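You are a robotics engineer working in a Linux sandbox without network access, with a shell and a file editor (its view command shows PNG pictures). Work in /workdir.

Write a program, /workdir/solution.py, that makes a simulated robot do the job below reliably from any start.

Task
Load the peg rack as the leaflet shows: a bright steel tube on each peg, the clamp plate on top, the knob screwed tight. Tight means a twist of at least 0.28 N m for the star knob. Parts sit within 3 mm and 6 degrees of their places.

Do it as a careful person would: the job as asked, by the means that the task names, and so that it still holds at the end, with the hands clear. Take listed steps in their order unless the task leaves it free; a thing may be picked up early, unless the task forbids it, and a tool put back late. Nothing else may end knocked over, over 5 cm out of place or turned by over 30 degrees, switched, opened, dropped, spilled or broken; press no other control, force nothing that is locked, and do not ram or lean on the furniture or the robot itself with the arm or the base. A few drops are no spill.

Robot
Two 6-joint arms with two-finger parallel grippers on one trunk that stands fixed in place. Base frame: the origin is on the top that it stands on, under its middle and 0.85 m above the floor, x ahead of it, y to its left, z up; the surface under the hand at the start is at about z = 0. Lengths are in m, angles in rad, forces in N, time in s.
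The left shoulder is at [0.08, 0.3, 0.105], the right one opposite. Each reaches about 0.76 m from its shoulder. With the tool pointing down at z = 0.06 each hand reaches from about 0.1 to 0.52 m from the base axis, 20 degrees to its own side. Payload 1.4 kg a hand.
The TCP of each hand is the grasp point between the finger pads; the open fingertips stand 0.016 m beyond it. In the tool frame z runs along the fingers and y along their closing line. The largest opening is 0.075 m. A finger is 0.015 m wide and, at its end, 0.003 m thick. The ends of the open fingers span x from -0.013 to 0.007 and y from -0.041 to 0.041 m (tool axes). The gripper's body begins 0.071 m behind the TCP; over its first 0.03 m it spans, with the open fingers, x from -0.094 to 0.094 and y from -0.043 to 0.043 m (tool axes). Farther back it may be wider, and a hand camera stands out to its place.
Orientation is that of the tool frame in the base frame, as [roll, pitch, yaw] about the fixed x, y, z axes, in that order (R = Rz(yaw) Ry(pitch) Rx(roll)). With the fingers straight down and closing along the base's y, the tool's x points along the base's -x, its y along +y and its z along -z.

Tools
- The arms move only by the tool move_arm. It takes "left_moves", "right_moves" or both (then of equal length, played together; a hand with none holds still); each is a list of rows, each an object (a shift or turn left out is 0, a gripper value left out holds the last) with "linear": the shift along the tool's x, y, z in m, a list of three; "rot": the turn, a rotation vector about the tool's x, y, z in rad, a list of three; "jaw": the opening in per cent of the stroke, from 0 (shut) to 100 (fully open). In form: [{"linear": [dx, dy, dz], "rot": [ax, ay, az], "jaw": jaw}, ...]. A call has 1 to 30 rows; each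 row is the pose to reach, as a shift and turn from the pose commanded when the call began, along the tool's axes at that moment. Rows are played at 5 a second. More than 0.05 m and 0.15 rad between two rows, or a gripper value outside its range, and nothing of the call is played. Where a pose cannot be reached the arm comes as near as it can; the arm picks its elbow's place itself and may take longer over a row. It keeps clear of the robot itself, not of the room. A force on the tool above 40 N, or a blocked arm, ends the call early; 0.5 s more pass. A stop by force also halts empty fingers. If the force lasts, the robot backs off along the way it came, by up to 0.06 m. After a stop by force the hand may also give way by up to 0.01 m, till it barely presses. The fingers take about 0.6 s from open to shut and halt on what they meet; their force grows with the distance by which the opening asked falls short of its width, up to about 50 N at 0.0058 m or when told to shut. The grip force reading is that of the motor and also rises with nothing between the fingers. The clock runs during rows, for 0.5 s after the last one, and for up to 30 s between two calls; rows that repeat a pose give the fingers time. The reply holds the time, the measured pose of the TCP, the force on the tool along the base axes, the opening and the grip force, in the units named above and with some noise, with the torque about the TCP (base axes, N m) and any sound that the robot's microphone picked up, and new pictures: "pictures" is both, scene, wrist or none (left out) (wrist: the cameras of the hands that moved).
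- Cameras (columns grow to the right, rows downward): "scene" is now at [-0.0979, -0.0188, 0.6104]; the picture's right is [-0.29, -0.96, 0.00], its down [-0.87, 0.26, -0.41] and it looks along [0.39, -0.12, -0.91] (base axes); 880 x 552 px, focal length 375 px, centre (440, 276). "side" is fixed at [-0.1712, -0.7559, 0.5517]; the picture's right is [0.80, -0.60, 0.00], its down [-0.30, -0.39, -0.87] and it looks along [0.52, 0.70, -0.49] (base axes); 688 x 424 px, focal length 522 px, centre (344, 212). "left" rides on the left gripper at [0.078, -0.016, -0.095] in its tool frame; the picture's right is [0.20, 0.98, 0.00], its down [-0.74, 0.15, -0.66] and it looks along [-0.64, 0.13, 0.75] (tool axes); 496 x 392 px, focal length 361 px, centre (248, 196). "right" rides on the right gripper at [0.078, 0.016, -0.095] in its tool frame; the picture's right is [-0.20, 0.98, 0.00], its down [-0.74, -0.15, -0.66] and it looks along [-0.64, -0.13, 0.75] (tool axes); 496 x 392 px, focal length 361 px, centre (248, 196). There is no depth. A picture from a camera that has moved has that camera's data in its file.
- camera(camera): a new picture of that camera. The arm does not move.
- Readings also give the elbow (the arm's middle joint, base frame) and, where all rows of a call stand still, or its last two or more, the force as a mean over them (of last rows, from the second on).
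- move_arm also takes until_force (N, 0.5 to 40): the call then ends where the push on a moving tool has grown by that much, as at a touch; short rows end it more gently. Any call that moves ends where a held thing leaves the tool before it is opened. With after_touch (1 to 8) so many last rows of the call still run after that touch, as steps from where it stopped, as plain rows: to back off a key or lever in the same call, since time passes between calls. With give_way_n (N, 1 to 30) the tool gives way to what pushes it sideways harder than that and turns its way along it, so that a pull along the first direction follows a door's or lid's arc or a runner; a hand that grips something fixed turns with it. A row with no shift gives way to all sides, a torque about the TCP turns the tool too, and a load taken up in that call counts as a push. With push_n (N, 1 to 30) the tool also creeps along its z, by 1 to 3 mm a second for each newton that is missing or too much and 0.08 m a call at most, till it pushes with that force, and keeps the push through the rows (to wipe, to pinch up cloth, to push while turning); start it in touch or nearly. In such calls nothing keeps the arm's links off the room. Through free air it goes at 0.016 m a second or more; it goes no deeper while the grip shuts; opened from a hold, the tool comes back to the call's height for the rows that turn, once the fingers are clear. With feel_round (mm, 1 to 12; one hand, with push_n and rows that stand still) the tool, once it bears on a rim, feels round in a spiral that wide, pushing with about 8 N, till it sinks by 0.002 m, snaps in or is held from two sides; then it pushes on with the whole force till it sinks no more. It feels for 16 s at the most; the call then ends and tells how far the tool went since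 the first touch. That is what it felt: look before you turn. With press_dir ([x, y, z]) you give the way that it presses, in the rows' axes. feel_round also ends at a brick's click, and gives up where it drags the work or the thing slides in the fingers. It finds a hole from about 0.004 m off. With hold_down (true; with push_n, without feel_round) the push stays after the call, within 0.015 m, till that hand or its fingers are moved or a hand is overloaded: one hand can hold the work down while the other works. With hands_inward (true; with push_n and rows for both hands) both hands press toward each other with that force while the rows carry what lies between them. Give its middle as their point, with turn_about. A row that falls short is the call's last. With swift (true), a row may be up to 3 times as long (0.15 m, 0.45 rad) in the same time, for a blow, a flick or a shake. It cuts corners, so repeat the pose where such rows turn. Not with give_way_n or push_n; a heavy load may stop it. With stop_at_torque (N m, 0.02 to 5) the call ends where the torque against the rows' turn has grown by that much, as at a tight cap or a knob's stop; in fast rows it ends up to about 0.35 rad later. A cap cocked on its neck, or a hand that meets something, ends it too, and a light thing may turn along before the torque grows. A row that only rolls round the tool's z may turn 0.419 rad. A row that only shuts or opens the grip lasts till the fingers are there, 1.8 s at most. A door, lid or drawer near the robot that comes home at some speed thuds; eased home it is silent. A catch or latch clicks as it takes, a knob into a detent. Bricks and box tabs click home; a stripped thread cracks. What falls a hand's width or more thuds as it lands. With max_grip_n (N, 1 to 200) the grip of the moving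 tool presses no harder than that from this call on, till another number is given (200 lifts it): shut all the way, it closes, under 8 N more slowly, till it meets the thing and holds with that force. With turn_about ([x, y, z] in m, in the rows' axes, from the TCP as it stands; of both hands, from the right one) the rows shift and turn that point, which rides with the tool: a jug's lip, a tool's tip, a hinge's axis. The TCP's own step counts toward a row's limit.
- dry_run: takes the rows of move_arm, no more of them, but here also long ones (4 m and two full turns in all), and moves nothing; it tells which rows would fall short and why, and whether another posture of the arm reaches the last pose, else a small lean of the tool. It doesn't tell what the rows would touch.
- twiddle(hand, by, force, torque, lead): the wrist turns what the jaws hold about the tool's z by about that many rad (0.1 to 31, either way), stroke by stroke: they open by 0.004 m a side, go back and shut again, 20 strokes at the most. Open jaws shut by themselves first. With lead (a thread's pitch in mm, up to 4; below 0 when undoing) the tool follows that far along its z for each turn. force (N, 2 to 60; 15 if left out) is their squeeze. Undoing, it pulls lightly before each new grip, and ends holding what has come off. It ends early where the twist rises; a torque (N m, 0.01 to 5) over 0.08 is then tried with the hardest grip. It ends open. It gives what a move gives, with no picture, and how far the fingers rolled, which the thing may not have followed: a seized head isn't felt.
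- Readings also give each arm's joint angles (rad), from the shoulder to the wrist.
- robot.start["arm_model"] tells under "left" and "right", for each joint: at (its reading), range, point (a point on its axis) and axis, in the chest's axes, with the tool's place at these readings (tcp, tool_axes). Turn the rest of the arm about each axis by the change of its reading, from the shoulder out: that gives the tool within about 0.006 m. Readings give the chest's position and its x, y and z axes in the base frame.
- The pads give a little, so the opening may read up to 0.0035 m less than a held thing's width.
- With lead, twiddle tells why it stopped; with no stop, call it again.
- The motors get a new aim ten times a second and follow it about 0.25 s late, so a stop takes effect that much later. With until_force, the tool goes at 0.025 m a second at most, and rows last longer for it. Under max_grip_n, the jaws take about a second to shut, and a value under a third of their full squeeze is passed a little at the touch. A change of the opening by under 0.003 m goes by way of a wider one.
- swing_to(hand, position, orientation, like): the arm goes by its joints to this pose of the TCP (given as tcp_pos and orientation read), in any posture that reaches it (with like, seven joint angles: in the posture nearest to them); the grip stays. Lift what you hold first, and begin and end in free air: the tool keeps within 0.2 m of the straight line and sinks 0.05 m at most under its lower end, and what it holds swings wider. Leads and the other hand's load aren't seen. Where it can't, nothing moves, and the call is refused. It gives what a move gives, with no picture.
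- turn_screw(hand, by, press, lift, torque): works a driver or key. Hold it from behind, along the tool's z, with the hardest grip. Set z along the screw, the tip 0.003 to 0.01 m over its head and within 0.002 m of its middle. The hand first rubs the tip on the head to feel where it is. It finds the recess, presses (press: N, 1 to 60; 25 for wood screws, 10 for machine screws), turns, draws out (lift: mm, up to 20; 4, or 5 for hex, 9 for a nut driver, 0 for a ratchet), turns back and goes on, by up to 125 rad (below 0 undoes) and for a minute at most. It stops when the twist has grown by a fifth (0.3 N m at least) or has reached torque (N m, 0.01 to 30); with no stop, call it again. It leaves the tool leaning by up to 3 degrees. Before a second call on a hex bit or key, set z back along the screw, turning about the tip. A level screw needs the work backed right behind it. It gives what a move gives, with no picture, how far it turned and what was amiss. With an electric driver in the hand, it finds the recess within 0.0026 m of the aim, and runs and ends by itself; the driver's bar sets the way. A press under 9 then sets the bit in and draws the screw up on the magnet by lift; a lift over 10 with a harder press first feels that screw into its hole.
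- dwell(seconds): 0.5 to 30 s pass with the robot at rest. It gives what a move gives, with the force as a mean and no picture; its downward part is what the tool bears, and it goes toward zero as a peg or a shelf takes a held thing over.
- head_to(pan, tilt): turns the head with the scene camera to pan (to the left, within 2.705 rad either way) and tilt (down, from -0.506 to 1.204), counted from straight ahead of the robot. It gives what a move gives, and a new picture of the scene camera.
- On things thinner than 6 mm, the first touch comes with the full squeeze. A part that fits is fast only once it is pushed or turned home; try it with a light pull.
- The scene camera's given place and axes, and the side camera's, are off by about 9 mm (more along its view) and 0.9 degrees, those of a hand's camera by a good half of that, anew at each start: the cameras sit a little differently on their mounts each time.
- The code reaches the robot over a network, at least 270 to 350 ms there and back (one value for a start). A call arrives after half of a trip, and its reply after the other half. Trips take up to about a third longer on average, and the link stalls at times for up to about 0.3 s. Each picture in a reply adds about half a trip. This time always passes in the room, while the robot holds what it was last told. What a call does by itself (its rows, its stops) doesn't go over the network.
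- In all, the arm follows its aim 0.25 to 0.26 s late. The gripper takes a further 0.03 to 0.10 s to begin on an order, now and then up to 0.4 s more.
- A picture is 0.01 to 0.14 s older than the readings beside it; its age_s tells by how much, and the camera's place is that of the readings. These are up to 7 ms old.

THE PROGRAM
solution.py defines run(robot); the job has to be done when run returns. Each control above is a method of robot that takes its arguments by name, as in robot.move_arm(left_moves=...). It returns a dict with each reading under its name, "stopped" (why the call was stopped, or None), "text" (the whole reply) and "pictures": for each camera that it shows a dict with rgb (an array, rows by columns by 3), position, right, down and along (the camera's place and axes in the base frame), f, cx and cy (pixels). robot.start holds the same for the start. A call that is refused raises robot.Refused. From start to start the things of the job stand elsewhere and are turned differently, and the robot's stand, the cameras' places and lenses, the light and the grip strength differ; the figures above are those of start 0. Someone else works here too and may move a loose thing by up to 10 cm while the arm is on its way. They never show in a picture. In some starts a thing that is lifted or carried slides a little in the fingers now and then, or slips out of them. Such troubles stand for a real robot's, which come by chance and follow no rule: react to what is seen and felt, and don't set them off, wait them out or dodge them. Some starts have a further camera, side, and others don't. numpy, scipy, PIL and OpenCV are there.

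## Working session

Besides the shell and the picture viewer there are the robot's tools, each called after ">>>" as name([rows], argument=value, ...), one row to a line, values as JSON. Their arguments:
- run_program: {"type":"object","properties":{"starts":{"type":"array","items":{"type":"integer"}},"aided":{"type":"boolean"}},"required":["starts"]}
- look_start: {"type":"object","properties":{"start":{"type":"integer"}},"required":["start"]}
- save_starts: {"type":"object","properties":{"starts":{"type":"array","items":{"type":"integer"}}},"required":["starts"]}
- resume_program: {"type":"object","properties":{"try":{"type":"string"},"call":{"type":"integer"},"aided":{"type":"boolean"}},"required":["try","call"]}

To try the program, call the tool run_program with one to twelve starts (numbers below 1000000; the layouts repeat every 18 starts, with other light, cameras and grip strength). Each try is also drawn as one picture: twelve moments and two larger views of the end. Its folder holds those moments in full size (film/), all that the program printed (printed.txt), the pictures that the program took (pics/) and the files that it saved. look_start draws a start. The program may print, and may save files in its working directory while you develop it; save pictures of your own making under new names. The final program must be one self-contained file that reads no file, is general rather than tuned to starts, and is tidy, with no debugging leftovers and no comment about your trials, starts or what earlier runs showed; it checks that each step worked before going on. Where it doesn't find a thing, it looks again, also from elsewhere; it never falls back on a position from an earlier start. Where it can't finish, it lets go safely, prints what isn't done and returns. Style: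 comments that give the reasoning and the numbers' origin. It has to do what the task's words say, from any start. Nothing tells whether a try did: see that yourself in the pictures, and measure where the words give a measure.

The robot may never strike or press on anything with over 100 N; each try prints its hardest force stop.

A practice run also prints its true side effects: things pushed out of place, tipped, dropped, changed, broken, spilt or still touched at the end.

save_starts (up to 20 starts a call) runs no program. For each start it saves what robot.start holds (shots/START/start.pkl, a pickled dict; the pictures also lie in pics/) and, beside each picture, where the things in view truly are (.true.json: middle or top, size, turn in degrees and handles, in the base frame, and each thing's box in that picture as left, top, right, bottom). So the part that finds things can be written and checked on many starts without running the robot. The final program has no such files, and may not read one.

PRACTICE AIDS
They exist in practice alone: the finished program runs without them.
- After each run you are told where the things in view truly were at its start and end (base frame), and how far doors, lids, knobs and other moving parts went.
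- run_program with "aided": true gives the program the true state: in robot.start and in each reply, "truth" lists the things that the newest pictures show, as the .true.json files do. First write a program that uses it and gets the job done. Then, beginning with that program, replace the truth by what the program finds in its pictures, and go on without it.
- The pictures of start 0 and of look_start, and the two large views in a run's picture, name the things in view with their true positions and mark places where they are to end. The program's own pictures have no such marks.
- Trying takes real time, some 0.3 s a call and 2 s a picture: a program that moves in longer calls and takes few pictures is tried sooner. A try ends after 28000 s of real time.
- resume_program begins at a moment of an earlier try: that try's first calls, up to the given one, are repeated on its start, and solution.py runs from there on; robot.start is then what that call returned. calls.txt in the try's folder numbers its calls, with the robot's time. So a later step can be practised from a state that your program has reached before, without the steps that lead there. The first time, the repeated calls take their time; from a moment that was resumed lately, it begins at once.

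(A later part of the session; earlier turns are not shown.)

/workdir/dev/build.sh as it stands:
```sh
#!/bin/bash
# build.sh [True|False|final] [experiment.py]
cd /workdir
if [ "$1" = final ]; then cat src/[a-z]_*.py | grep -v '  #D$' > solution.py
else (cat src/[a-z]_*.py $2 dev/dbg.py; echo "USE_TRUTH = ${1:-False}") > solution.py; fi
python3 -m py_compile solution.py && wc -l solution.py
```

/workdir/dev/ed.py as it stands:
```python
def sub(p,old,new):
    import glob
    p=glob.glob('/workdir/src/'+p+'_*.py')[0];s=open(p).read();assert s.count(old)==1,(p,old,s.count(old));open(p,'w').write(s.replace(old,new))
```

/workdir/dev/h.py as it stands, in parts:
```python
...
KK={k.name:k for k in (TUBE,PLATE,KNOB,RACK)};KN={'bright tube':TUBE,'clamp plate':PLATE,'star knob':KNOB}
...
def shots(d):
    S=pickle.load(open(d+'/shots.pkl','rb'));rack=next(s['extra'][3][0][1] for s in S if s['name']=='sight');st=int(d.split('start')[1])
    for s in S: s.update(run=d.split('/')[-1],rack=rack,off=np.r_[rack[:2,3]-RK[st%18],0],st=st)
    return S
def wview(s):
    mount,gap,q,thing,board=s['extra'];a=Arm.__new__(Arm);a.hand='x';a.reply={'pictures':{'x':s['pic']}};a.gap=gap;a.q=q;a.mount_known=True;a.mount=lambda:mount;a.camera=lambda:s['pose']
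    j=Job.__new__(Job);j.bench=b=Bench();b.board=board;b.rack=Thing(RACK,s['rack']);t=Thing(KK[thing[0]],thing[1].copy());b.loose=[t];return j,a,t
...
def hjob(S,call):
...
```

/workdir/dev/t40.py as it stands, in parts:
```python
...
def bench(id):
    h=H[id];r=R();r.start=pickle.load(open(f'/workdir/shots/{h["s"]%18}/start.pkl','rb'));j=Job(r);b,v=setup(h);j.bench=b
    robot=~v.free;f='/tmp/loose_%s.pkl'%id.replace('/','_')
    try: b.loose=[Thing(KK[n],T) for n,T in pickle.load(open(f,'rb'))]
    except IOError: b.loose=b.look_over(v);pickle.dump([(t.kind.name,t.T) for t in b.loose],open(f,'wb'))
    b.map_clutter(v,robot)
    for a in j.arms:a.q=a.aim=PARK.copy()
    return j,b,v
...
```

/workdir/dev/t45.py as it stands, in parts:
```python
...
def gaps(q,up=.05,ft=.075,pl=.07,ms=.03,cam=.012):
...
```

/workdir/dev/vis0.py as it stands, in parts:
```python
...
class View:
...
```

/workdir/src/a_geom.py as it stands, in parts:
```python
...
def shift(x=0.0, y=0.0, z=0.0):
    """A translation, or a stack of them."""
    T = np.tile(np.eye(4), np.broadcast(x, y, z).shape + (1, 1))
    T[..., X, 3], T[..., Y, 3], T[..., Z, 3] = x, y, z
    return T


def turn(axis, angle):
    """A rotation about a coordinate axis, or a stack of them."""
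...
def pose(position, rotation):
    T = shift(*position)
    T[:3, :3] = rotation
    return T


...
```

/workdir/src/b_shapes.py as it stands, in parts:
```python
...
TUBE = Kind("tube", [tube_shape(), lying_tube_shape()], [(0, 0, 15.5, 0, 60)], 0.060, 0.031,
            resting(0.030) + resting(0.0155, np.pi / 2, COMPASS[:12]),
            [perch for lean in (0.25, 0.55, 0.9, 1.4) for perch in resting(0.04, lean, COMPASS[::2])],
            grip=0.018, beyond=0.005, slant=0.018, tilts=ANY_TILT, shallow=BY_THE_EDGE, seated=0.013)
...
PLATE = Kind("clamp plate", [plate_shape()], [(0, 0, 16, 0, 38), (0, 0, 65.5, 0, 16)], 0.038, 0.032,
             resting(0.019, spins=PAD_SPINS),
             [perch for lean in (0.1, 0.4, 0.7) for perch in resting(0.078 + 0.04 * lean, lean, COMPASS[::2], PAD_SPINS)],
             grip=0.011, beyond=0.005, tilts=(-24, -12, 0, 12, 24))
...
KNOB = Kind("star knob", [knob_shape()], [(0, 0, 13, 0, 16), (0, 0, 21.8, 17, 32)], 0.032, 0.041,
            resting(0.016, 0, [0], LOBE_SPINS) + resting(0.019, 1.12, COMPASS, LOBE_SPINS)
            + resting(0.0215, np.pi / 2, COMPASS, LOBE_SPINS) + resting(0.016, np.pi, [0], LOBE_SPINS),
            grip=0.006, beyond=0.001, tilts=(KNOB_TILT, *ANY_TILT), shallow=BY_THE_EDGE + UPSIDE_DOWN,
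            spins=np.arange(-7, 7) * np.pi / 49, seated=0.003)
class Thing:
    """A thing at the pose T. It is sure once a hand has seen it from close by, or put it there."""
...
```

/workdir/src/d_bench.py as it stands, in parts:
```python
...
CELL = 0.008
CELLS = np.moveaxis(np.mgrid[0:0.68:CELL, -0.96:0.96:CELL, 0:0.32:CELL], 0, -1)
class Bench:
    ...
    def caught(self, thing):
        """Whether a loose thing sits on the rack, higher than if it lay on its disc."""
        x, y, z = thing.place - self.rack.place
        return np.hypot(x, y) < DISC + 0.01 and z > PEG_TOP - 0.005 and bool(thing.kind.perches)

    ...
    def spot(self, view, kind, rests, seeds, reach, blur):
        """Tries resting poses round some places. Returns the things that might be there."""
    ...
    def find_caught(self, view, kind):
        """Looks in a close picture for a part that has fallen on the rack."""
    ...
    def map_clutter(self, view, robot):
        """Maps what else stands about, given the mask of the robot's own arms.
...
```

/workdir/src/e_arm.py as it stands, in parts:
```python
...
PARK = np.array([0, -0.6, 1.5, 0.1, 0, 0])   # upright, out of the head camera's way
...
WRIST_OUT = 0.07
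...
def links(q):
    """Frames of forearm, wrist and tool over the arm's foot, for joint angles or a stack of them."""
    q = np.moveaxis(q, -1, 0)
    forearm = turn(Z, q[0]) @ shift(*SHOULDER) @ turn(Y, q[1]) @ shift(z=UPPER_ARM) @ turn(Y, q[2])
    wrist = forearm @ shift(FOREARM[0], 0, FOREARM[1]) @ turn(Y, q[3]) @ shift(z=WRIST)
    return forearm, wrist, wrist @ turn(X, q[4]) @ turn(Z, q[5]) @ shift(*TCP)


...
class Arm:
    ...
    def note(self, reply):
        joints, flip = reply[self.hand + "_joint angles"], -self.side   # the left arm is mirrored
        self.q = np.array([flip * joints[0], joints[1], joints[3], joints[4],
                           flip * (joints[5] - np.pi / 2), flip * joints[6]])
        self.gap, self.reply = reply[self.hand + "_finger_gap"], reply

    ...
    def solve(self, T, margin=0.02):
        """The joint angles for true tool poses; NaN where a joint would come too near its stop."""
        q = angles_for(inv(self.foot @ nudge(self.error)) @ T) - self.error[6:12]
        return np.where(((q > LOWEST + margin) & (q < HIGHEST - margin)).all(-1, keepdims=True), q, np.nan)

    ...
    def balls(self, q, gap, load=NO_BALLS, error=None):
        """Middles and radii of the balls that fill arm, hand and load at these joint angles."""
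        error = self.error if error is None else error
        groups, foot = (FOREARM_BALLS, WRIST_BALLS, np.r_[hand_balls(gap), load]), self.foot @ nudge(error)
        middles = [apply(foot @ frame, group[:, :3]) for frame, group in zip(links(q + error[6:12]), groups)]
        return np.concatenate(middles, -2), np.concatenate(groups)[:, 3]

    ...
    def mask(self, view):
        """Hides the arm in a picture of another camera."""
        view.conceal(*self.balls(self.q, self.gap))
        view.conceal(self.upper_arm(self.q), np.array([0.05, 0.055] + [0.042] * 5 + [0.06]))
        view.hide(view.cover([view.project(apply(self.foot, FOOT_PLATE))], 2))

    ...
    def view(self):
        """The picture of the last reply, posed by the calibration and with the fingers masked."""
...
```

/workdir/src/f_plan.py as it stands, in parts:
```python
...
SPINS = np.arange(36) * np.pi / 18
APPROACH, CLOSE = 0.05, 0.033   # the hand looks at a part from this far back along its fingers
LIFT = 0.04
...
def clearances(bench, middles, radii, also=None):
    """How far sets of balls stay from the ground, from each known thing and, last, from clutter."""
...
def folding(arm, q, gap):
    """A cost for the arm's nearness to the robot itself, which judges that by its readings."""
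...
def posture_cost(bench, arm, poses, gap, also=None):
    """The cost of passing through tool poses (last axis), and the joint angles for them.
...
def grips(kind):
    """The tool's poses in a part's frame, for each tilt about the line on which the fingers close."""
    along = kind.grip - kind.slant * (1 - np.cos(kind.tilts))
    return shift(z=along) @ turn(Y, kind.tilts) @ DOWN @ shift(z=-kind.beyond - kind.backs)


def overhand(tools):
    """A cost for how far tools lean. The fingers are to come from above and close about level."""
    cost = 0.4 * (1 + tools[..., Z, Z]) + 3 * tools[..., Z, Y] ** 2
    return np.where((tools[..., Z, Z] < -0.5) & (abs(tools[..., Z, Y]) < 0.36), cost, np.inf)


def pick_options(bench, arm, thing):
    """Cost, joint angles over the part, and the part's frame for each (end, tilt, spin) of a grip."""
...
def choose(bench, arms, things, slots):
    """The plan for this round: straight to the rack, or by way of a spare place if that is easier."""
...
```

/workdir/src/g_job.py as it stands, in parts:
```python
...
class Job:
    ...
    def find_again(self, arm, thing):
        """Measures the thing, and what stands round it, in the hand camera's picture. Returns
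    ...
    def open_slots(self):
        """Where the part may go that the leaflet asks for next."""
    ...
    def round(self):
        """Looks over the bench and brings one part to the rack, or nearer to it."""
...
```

```bash
cd /workdir/dev; export OMP_NUM_THREADS=1 OPENBLAS_NUM_THREADS=1; ./build.sh False >/dev/null; cat > t60.py <<'E'
from h import *
import h
d='/workdir/runs/031_start2018';S=shots(d);T=pickle.load(open(d+'/trail.pkl','rb'))
print([s['call'] for s in S if s['name']=='survey'])
c=max(s['call'] for s in S if s['name']=='survey' and s['call']<48)
j,v,s=hjob(S,c);a=j.arms[0];a.note(T[48][2]);a.aim=a.q;a.viewpoints=[a.q]*3;b=j.bench
print(a.q.round(2))
for q in np.linspace(a.q,PARK,12):
    m,r=a.balls(q,a.gap);g=clearances(b,m,r);out=links(q*[0,1,1,1,0,0])[1][X,3]-WRIST_OUT+.025
    k=np.argmin([clearances(b,m[i:i+1],r[i:i+1])[-1] for i in range(len(r))])
    print(round(out,3),g[:3].round(3),g[-1].round(3),k,m[k].round(2),folding(a,q,a.gap).round(2))
top=(b.taken.sum(2)*CELL/0.32*255).astype(np.uint8)[::-1,::-1]
im=cv2.resize(top,None,fx=3.6,fy=3.6,interpolation=0);pic=np.clip(v.image[...,::-1],0,255).astype(np.uint8)
cv2.imwrite('/workdir/v/a.png',np.vstack([pic[:,:864],cv2.cvtColor(im,cv2.COLOR_GRAY2BGR)]))
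E
rm -f ../v/a.png; python3 t60.py
```

```text
[4, 27, 35, 57, 76, 98, 114, 120, 138, 147, 154, 159, 168, 169]
[-1.17  0.46  1.21  1.34 -0.2  -1.97]
0.352 [0.101 0.099 0.014] 0.089 46 [ 0.28 -0.09  0.21] 0.0
0.339 [0.135 0.152 0.055] 0.073 27 [ 0.29 -0.11  0.17] 0.0
0.323 [0.172 0.18  0.107] 0.062 29 [ 0.33 -0.11  0.22] 0.0
0.304 [0.212 0.183 0.169] 0.066 2 [0.11 0.24 0.39] 0.0
0.281 [0.255 0.186 0.209] 0.07 2 [0.1  0.26 0.4 ] 0.0
0.256 [0.301 0.188 0.247] 0.063 1 [0.14 0.24 0.45] 0.0
0.227 [0.325 0.187 0.289] 0.046 4 [0.23 0.2  0.5 ] 0.0
0.196 [0.322 0.184 0.334] 0.03 4 [0.21 0.23 0.51] 0.0
0.161 [0.316 0.178 0.377] 0.006 3 [0.25 0.24 0.58] 0.0
0.124 [0.307 0.17  0.423] -0.027 51 [0.3  0.29 0.57] 0.0
0.084 [0.296 0.162 0.471] -0.018 26 [0.31 0.31 0.55] 0.0
0.043 [0.283 0.156 0.5  ] -0.021 61 [0.27 0.28 0.48] 0.0
```

View /workdir/v/a.png

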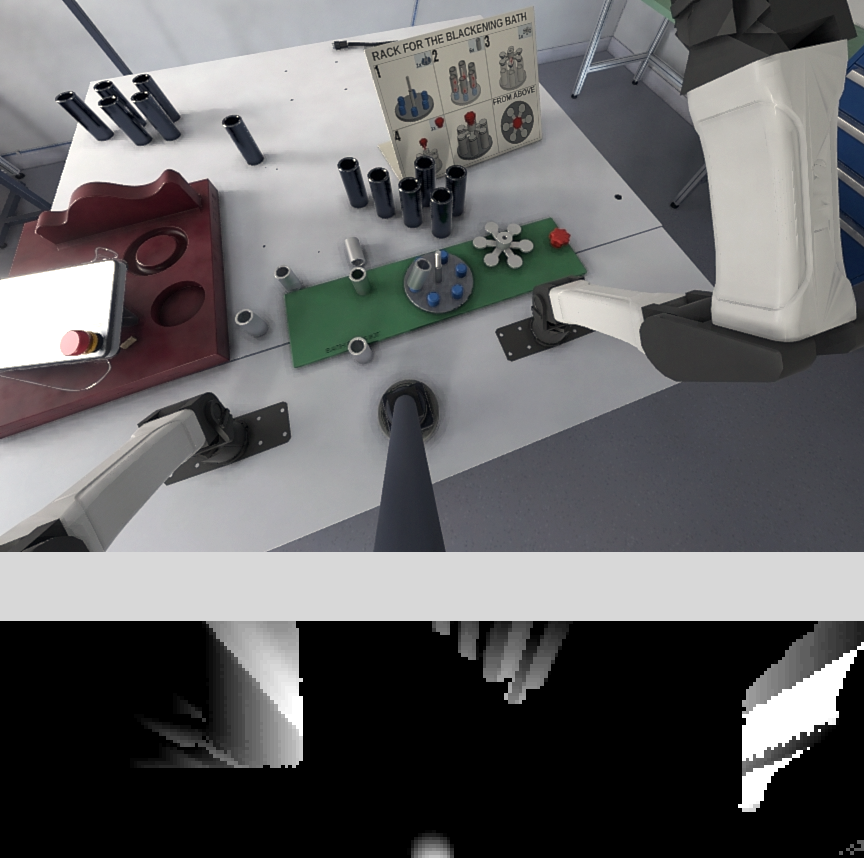

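```bash
cd /workdir; python3 - <<'E'
import json,glob
seen={}
for f in glob.glob('shots/*/pics/*.true.json'):
    d=json.load(open(f));d=d if isinstance(d,list) else d.get('things',d)
    for t in d: seen.setdefault(t['name'],t)
for n,t in seen.items(): print(n,{k:v for k,v in t.items() if k in('centre','middle','top','size','tilt')})
E
```

```text
bright tube {'centre': [0.136, 0.185, 0.016], 'size': [0.031, 0.031, 0.06], 'tilt': 90}
clamp plate {'centre': [0.318, -0.203, 0.031], 'size': [0.131, 0.117, 0.038], 'tilt': 0}
star knob {'centre': [0.186, -0.358, 0.016], 'size': [0.042, 0.041, 0.032], 'tilt': 0}
black cylinder {'centre': [0.461, -0.136, 0.059], 'size': [0.047, 0.047, 0.118], 'tilt': 0}
emergency stop button {'centre': [0.287, 0.536, 0.145]}
peg rack {'centre': [0.275, -0.03, 0.069], 'size': [0.144, 0.144, 0.114], 'tilt': 0}
loose back film margin {'centre': [0.373, 0.401, 0.169]}
wooden dowel {'centre': [0.273, 0.44, 0.049], 'size': [0.022, 0.01, 0.01], 'tilt': 0}
teach pendant {'centre': [0.379, 0.222, 0.101], 'size': [0.288, 0.222, 0.126], 'tilt': 1}
loose front film margin {'centre': [0.283, 0.211, 0.072]}
red fixture board {'centre': [0.478, 0.194, 0.072], 'size': [0.386, 0.465, 0.144], 'tilt': 0}
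bath rack leaflet {'centre': [0.707, -0.264, 0.133], 'size': [0.42, 0.193, 0.265], 'tilt': 0}
green kit board {'centre': [0.275, 0.17, 0.006], 'size': [0.62, 0.16, 0.012], 'tilt': 0}
```

```bash
cd /workdir/dev; export OMP_NUM_THREADS=1 OPENBLAS_NUM_THREADS=1; python3 - <<'E'
from ed import sub
sub('d','''        taken = covered & odd[:, :, :1]
''','''        taken = covered & odd[:, :, :1] & (CELLS[..., Z] < CLUTTER_TOP)
''')
sub('d','''TUBE_RIM =''','''CLUTTER_TOP, LEAFLET_TOP = 0.21, 0.27   # the pendant with its film, the next tallest thing, is 0.18 high
TUBE_RIM =''')
sub('d','(CELLS[..., Z] < 0.27)','(CELLS[..., Z] < LEAFLET_TOP)')
sub('f','''    gaps.append(map_coordinates(bench.distance, cells, order=1, mode="nearest"))
''','''    over_map = np.maximum(middles[..., Z] - CELLS[0, 0, -1, Z], 0)
    gaps.append(map_coordinates(bench.distance, cells, order=1, mode="nearest") + over_map)
''')
sub('b','(0.25, 0.55, 0.9, 1.4)','(0.25, 0.45, 0.65, 0.9)')
sub('b','tilts=(-24, -12, 0, 12, 24))','tilts=range(-48, 49, 12))')
sub('g','entry + 0.012, spins=6)]','entry + 0.012, spins=6, tilt=0.45)]')
sub('g','''            if not self.find_again(arm, thing) or thing.standing != stood:''','''            if not self.find_again(arm, thing) or (thing.standing != stood and not bench.caught(thing)):''')
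sub('g','''            bench.blanks += things
''','''            bench.blanks, self.fallen = bench.blanks + things, bench.caught(things[0])
''')
E
./build.sh False >/dev/null; cat > t61.py <<'E'
from h import *
for st in 2016,2018,2022,2030:
  d=f'/workdir/runs/031_start{st}';S=shots(d)
  for s in S:
    if s['name']!='caught': continue
    mount,gap,q,thing,board,mounted,rack=s['extra'];s['extra']=s['extra'][:5];j,a,t=wview(s);b=j.bench;b.rack.T=rack[1];b.mounted=[Thing(KK[n],T) for n,T in mounted]
    t0=time.time();f=b.find_caught(a.view(),t.kind)
    tr=[((np.array(x['centre'])+s['off']-b.rack.place*[1,1,0]).round(3),x['tilt']) for x in s['truth'] if KN.get(x['name']) is t.kind and 3<x['tilt']<177 and x['centre'][2]>.04]
    print(st,s['call'],[((x.place-b.rack.place*[1,1,0]).round(3),x.T[:3,2].round(2),round(x.score,2)) for x in f],tr,round(time.time()-t0,1))
    if f and t.kind is PLATE:
        c=max(x['call'] for x in S if x['name']=='survey' and x['call']<s['call']);J,v,_=hjob(S,c);J.bench.loose=[x for x in J.bench.loose if x.kind is KNOB]+f
        p=choose(J.bench,J.arms,f,J.open_slots());print('   plan',p and (p.arm.hand,p.slot.on_rack,p.info))
E
python3 t61.py
```

```text
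2016 202 [(array([0.031, 0.007, 0.063]), array([-0.4 , -0.41,  0.82]), 0.7)] [(array([0.032, 0.01 , 0.064]), 143)] 0.6
2016 358 [(array([-0.019, -0.005,  0.126]), array([-0.66, -0.06,  0.75]), 0.81)] [(array([-0.016, -0.006,  0.127]), 41)] 1.0
   plan None
2018 38 [(array([0.019, 0.032, 0.056]), array([-0.36, -0.07,  0.93]), 0.93)] [(array([0.001, 0.039, 0.066]), 22)] 0.7
2018 150 [(array([-0.021,  0.057,  0.061]), array([ 0.18, -0.62,  0.77]), 0.75)] [(array([-0.008,  0.04 ,  0.066]), 25)] 0.7
2022 126 [(array([-0.045, -0.011,  0.067]), array([-0.04,  0.46,  0.89]), 0.91)] [(array([-0.045, -0.011,  0.065]), 27)] 0.6
2022 262 [] [(array([-0.001, -0.004,  0.129]), 33)] 1.1
2022 264 [(array([-0.001, -0.004,  0.129]), array([-0.07, -0.54,  0.84]), 0.77)] [(array([-0.001, -0.004,  0.129]), 33)] 1.3
   plan ('right', False, (6.88, 3.08, 0.03, -24))
2030 253 [(array([-0.028,  0.042,  0.049]), array([0.29, 0.02, 0.96]), 0.92)] [(array([-0.006,  0.046,  0.065]), 165)] 0.7
```

```bash
cd /workdir; rm -f v/a.png; python3 - <<'E'
import cv2,numpy as np
fs=['runs/031_start2018/d038_caught.jpg','runs/031_start2018/d150_caught.jpg','runs/031_start2030/d253_caught.jpg','runs/031_start2016/d358_caught.jpg']
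im=[cv2.imread(f)[0:480,230:770] for f in fs]
cv2.imwrite('v/a.png',np.vstack([np.hstack(im[:2]),np.hstack(im[2:])]))
E
```

```text
(no output)
```

View /workdir/v/a.png

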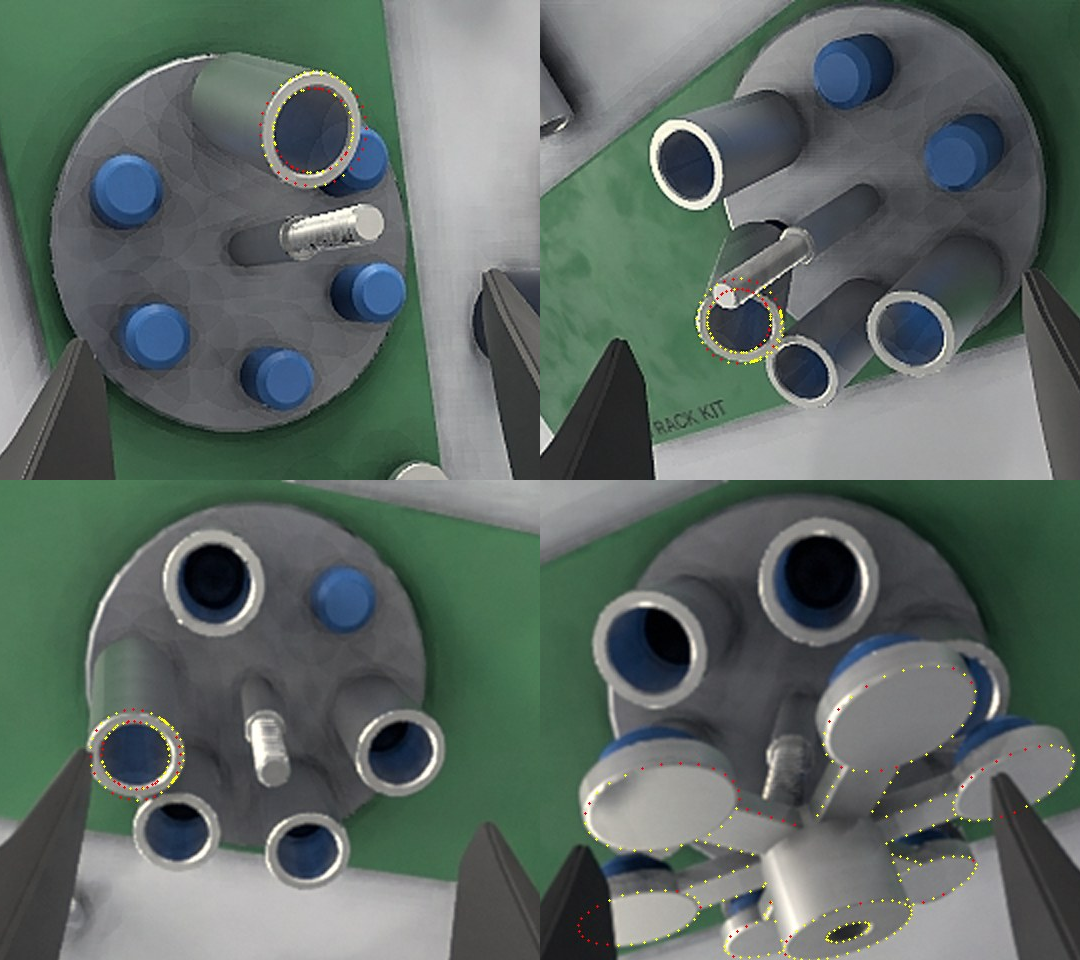

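```bash
cd /workdir/dev; export OMP_NUM_THREADS=1 OPENBLAS_NUM_THREADS=1; python3 - <<'E'
from ed import sub
sub('d','''            return sorted(things, key=lambda thing: -thing.score)
''','''                if thing.kind is TUBE and self.caught(thing):   # any rim passes for a whole tube seen end on
                    ray = view.pose[:3, 3] - thing.place
                    thing.score -= 0.3 * (thing.T[:3, Z] @ ray > 0.96 * norm(ray))
            return sorted(things, key=lambda thing: -thing.score)
''')
E
./build.sh False >/dev/null; cat >> t61.py <<'E'
        for a in J.arms:
            c=pick_options(J.bench,a,f[0])[0];print('   ',a.hand,c.min((0,2)).round(1))
            fr=f[0].T@turn(Z,SPINS);tools=fr@grips(PLATE)[:,None]
            for nm,P in dict(at=tools,app=tools@shift(z=-APPROACH),lift=shift(z=LIFT)@tools).items(): print('     ',nm,(np.isfinite(a.solve(P,.035)[...,0])&np.isfinite(overhand(tools))).sum(1))
E
python3 t61.py | sed 's/array//g'
```

```text
2016 202 [(([0.031, 0.007, 0.063]), ([-0.4 , -0.41,  0.82]), 0.7)] [(([0.032, 0.01 , 0.064]), 143)] 0.6
2016 358 [(([-0.019, -0.005,  0.126]), ([-0.66, -0.06,  0.75]), 0.81)] [(([-0.016, -0.006,  0.127]), 41)] 1.1
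   plan None
    left [inf inf inf inf inf inf inf inf inf]
      at [ 3  4  6 13 13 13  5  4  3]
      app [ 2  3  4 11 14  9  3  2  2]
      lift [ 2  3  4 13 13 11  3  3  2]
    right [inf inf inf inf inf inf inf inf inf]
      at [ 1  2  3 11 11 11  7  5  3]
      app [ 1  2  4 11 12 12  5  3  2]
      lift [ 1  2  3 11 11 11  5  3  2]
2018 38 [(([0.001, 0.039, 0.067]), ([ 0.05, -0.36,  0.93]), 0.86)] [(([0.001, 0.039, 0.066]), 22)] 0.8
2018 150 [(([-0.007,  0.042,  0.063]), ([-0.29, -0.25,  0.92]), 0.66)] [(([-0.008,  0.04 ,  0.066]), 25)] 0.7
2022 126 [(([-0.045, -0.011,  0.067]), ([-0.04,  0.46,  0.89]), 0.91)] [(([-0.045, -0.011,  0.065]), 27)] 0.7
2022 262 [] [(([-0.001, -0.004,  0.129]), 33)] 1.1
2022 264 [(([-0.001, -0.004,  0.129]), ([-0.07, -0.54,  0.84]), 0.77)] [(([-0.001, -0.004,  0.129]), 33)] 1.4
   plan ('right', False, (6.88, 3.08, 0.03, -24))
    left [inf inf inf inf inf inf inf inf inf]
      at [6 5 5 1 0 0 1 2 4]
      app [4 3 0 0 0 0 0 0 2]
      lift [4 4 2 0 0 0 0 1 2]
    right [inf inf 3.1 inf inf inf inf inf inf]
      at [0 0 8 8 8 2 0 0 0]
      app [0 0 8 8 8 1 0 0 0]
      lift [0 0 8 8 8 0 0 0 0]
2030 253 [(([-0.036,  0.045,  0.058]), ([ 0.62, -0.09,  0.78]), 0.9)] [(([-0.006,  0.046,  0.065]), 165)] 0.8
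```

```bash
cd /workdir/dev; export OMP_NUM_THREADS=1 OPENBLAS_NUM_THREADS=1; python3 - <<'E'
from ed import sub
sub('g','''                # 36 pixels are about half a tube's width.
                rests = other.kind.perches if bench.caught(other) else other.kind.rests
                candidates = bench.spot(view, other.kind, rests, [other.place], 36, 2)
''','''                # 36 pixels are about half a tube's width. A caught part may lean another way than it seemed.
                rests, reach = (other.kind.perches, 72) if bench.caught(other) else (other.kind.rests, 36)
                candidates = bench.spot(view, other.kind, rests, [other.place], reach, 2)
''')
E
./build.sh False >/dev/null; cat > t62.py <<'E'
from h import *
for st,call in (2016,358),(2022,264):
    d=f'/workdir/runs/031_start{st}';S=shots(d);s=next(s for s in S if s['name']=='caught' and s['call']==call)
    f=[Thing(PLATE,s['pose']@s['poses'][0])]
    c=max(x['call'] for x in S if x['name']=='survey' and x['call']<s['call']);J,v,_=hjob(S,c);b=J.bench;b.mounted=[x for x in b.mounted if x.kind is TUBE];b.loose=[x for x in b.loose if x.kind is KNOB]
    v=View(_['pic']);v.pose=_['pose'];[a.mask(v) for a in J.arms];b.bare[:]=False;b.map_clutter(v,~v.free);b.loose+=f
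    p=choose(b,J.arms,f,J.open_slots());print('   plan',p and (p.arm.hand,p.slot.on_rack,p.info))
    for a in J.arms:
        c=pick_options(b,a,f[0])[0];print('   ',a.hand,c.min((0,2)).round(1))
        tools=f[0].T@turn(Z,SPINS)@grips(PLATE)[4];q=a.solve(tools,.035);q=q[np.isfinite(q[:,0])]
        if len(q): print((clearances(b,*a.balls(q,.044))*1000).round().astype(int)[::3])
E
python3 t62.py | sed 's/array//g'
```

```text
   plan None
    left [0.8 0.9 0.8 0.8 0.7 0.9 1.  1.  1.1]
[[100  93  20  63  48  66  47  41  34 257   3  73]
 [ 99 100  16  64  48  69  55  32  29 254   3  94]
 [ 97 113  15  66  53  70  49  27  29 252   3 116]
 [ 98  96  14  68  62  67  43  27  33 260   3  95]
 [101  69  14  64  55  66  42  30  43 292   3  67]
 [108  68  18  63  49  66  42  37  43 304   3  64]
 [105  85  20  63  47  66  48  43  35 267   3  78]
 [100  87  16  63  50  66  41  34  45 286   3  59]
 [101  88  22  63  47  66  45  43  37 264   3  67]]
    right [1.2 0.9 0.9 0.8 0.7 1.1 0.8 0.9 1.2]
[[ 98  84  14  66  60  67  41  27  36 269   3  83]
 [103  68  15  63  53  65  41  32  47 300   3  64]
 [110  70  19  63  48  66  43  40  40 290   3  64]
 [103  96  18  63  47  67  50  39  33 259   3  89]
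 [ 98 116  16  65  49  70  55  30  29 254   3 115]
 [ 98 121  15  68  55  69  47  27  29 257   3  93]
 [ 98  93  14  67  59  66  42  27  35 285   3  72]
 [100  88  15  63  52  65  41  31  45 301   3  60]
 [104  87  20  63  47  66  43  39  39 273   3  63]]
   plan None
    left [0.7 0.9 inf inf inf inf inf inf 1. ]
    right [inf inf 2.1 1.6 1.  inf inf inf inf]
[[106 153  17  39  55  56  64  38  49 244   3  30]
 [104 150  17  35  46  61  63  38  53 268   3  19]
 [104 156  17  35  40  56  62  42  60 260   3  21]
 [106 161  17  38  40  52  62  51  56 237   3  31]
 [111 165  17  46  42  52  62  50  51 221   3  64]
 [111 142  17  50  49  52  63  42  49 222   3  72]
 [106 128  17  40  56  56  64  38  49 245   3  53]
 [104 135  17  35  46  61  63  38  52 281   3  20]]
```

```bash
cd /workdir/dev; export OMP_NUM_THREADS=1 OPENBLAS_NUM_THREADS=1; python3 - <<'E'
from ed import sub
sub('a','from itertools import product','from copy import copy\nfrom itertools import product')
sub('d','''    def parts(self, kind):''','''    def without(self, things):
        """The bench as it will be once these loose things have been taken up."""
        bench = copy(self)
        bench.loose = [thing for thing in self.loose if thing not in things]
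        return bench

    def parts(self, kind):''')
sub('f','''            cost, q = posture_cost(bench, arm, poses, self.kind.width + 0.008)
''','''            cleared = bench.without([thing for thing in bench.loose if bench.caught(thing)])
            cost, q = posture_cost(cleared, arm, poses, self.kind.width + 0.008)
''')
sub('f','''    kind = thing.kind
    bench.loose.remove(thing)
''','''    kind, bench = thing.kind, bench.without([thing])
''')
sub('f','''    bench.loose.append(thing)
    return plan''','''    return plan''')
sub('g','''            bench.loose = [thing for thing in bench.loose if thing not in things]
''','''            bench.loose = bench.without(things).loose
''')
E
./build.sh False >/dev/null; python3 t62.py | grep plan; cd ..; for s in 91 105; do echo == $s; grep -E "DROP|PLAN|SETBACK|again True|replan|scan.*\(" runs/029_start$s/log.txt | awk '/DROP star/{on=1} on' | sed 's/  */ /g; s/array//g; s/\[ /[/g' | cut -c1-150 | head -14; done
```

```text
   plan ('right', True, (1.19, 0.76, 0.32, -12))
   plan ('left', False, (2.99, 0.71, 0.15, -48))
== 91
226 833 DROP star knob [0.313 -0.272 0.087]
227 834 SETBACK the right arm was stopped: test drop
234 863 again True [(1.01, ([0.3, 2.2, 2.5]), ([-0.48, 0.88, -0. ]))]
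234 863 PLAN star knob right [0.415 -0.27 0.022] [-0.5 0.9 -0. ] -> False [0.234 0.008 0.034] [-0.9 -0.5 0. ] (10.77, 6.51, 0.05, 90) [-0.16 0.06 2.02
236 903 again True [(0.97, ([2.6, 3.7, -1.8]), ([-0.9 , 0.09, 0.44]))]
236 903 SETBACK the star knob cannot be gripped as it lies
241 921 SETBACK no hand can bring the star knob to the rack
244 965 again True [(0.93, ([-0. , 1.7, 2.4]), ([-0.49, 0.87, -0. ]))]
244 965 PLAN star knob right [0.414 -0.271 0.022] [-0.5 0.9 -0. ] -> False [0.234 0.008 0.031] [0.9 0. 0.4] (12.27, 7.13, 0.37, 110) [-0.25 0.48 1.55 
246 1003 again True [(0.85, ([-0.3, 6.1, -1.7]), ([-0.9 , 0.05, 0.44]))]
246 1003 SETBACK the star knob cannot be gripped as it lies
251 1021 SETBACK no hand can bring the star knob to the rack
254 1064 again True [(0.79, ([0.6, -0.1, 0.1]), ([-0.9 , 0.04, 0.44]))]
254 1064 SETBACK no hand can bring the star knob to the rack
== 105
349 1430 DROP star knob [0.282 -0.098 0.188]
350 1432 SETBACK the right arm was stopped: test drop
358 1472 SETBACK the star knob is not seen on the rack
365 1502 again True [(1.19, ([-0.3, 0.5, -0.8]), ([0.97, 0.23, -0.02]))]
365 1502 PLAN star knob right [0.342 -0.158 0.032] [1. 0.2 -0. ] -> False [0.244 0.071 0.031] [0.8 0.5 0.4] (11.96, 4.96, 0.42, -110) [0.19 -0.06 2.09
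366 1539 again True [(0.84, ([4.6, 2. , 2.1]), ([0.93, 0.09, 0.35]))]
366 1539 replan (11.61, 4.53, 0.51, -90) [-6. 3. 13. 24. -58. -15.]
367 1550 again True []
367 1550 SETBACK the star knob is not as it was seen
374 1587 again True [(1.11, ([0.3, 0.1, 0.1]), ([0.97, 0.22, -0.03]))]
374 1587 PLAN star knob right [0.342 -0.158 0.033] [1. 0.2 -0. ] -> False [0.244 0.071 0.034] [0.5 0.9 0. ] (13.61, 5.63, 0.84, -140) [0.25 -0.65 2.71
376 1625 again True []
376 1625 SETBACK the star knob is not as it was seen
383 1658 again True [(1.0, ([-1.4, 2.2, 0.9]), ([0.97, 0.23, -0.03]))]
```

```bash
cd /workdir; dev/build.sh False; python3 -c "import solution"; df -h . | tail -1
```

```text
2158 solution.py
/dev/vda        252G  4.3G   77G   6% /
```

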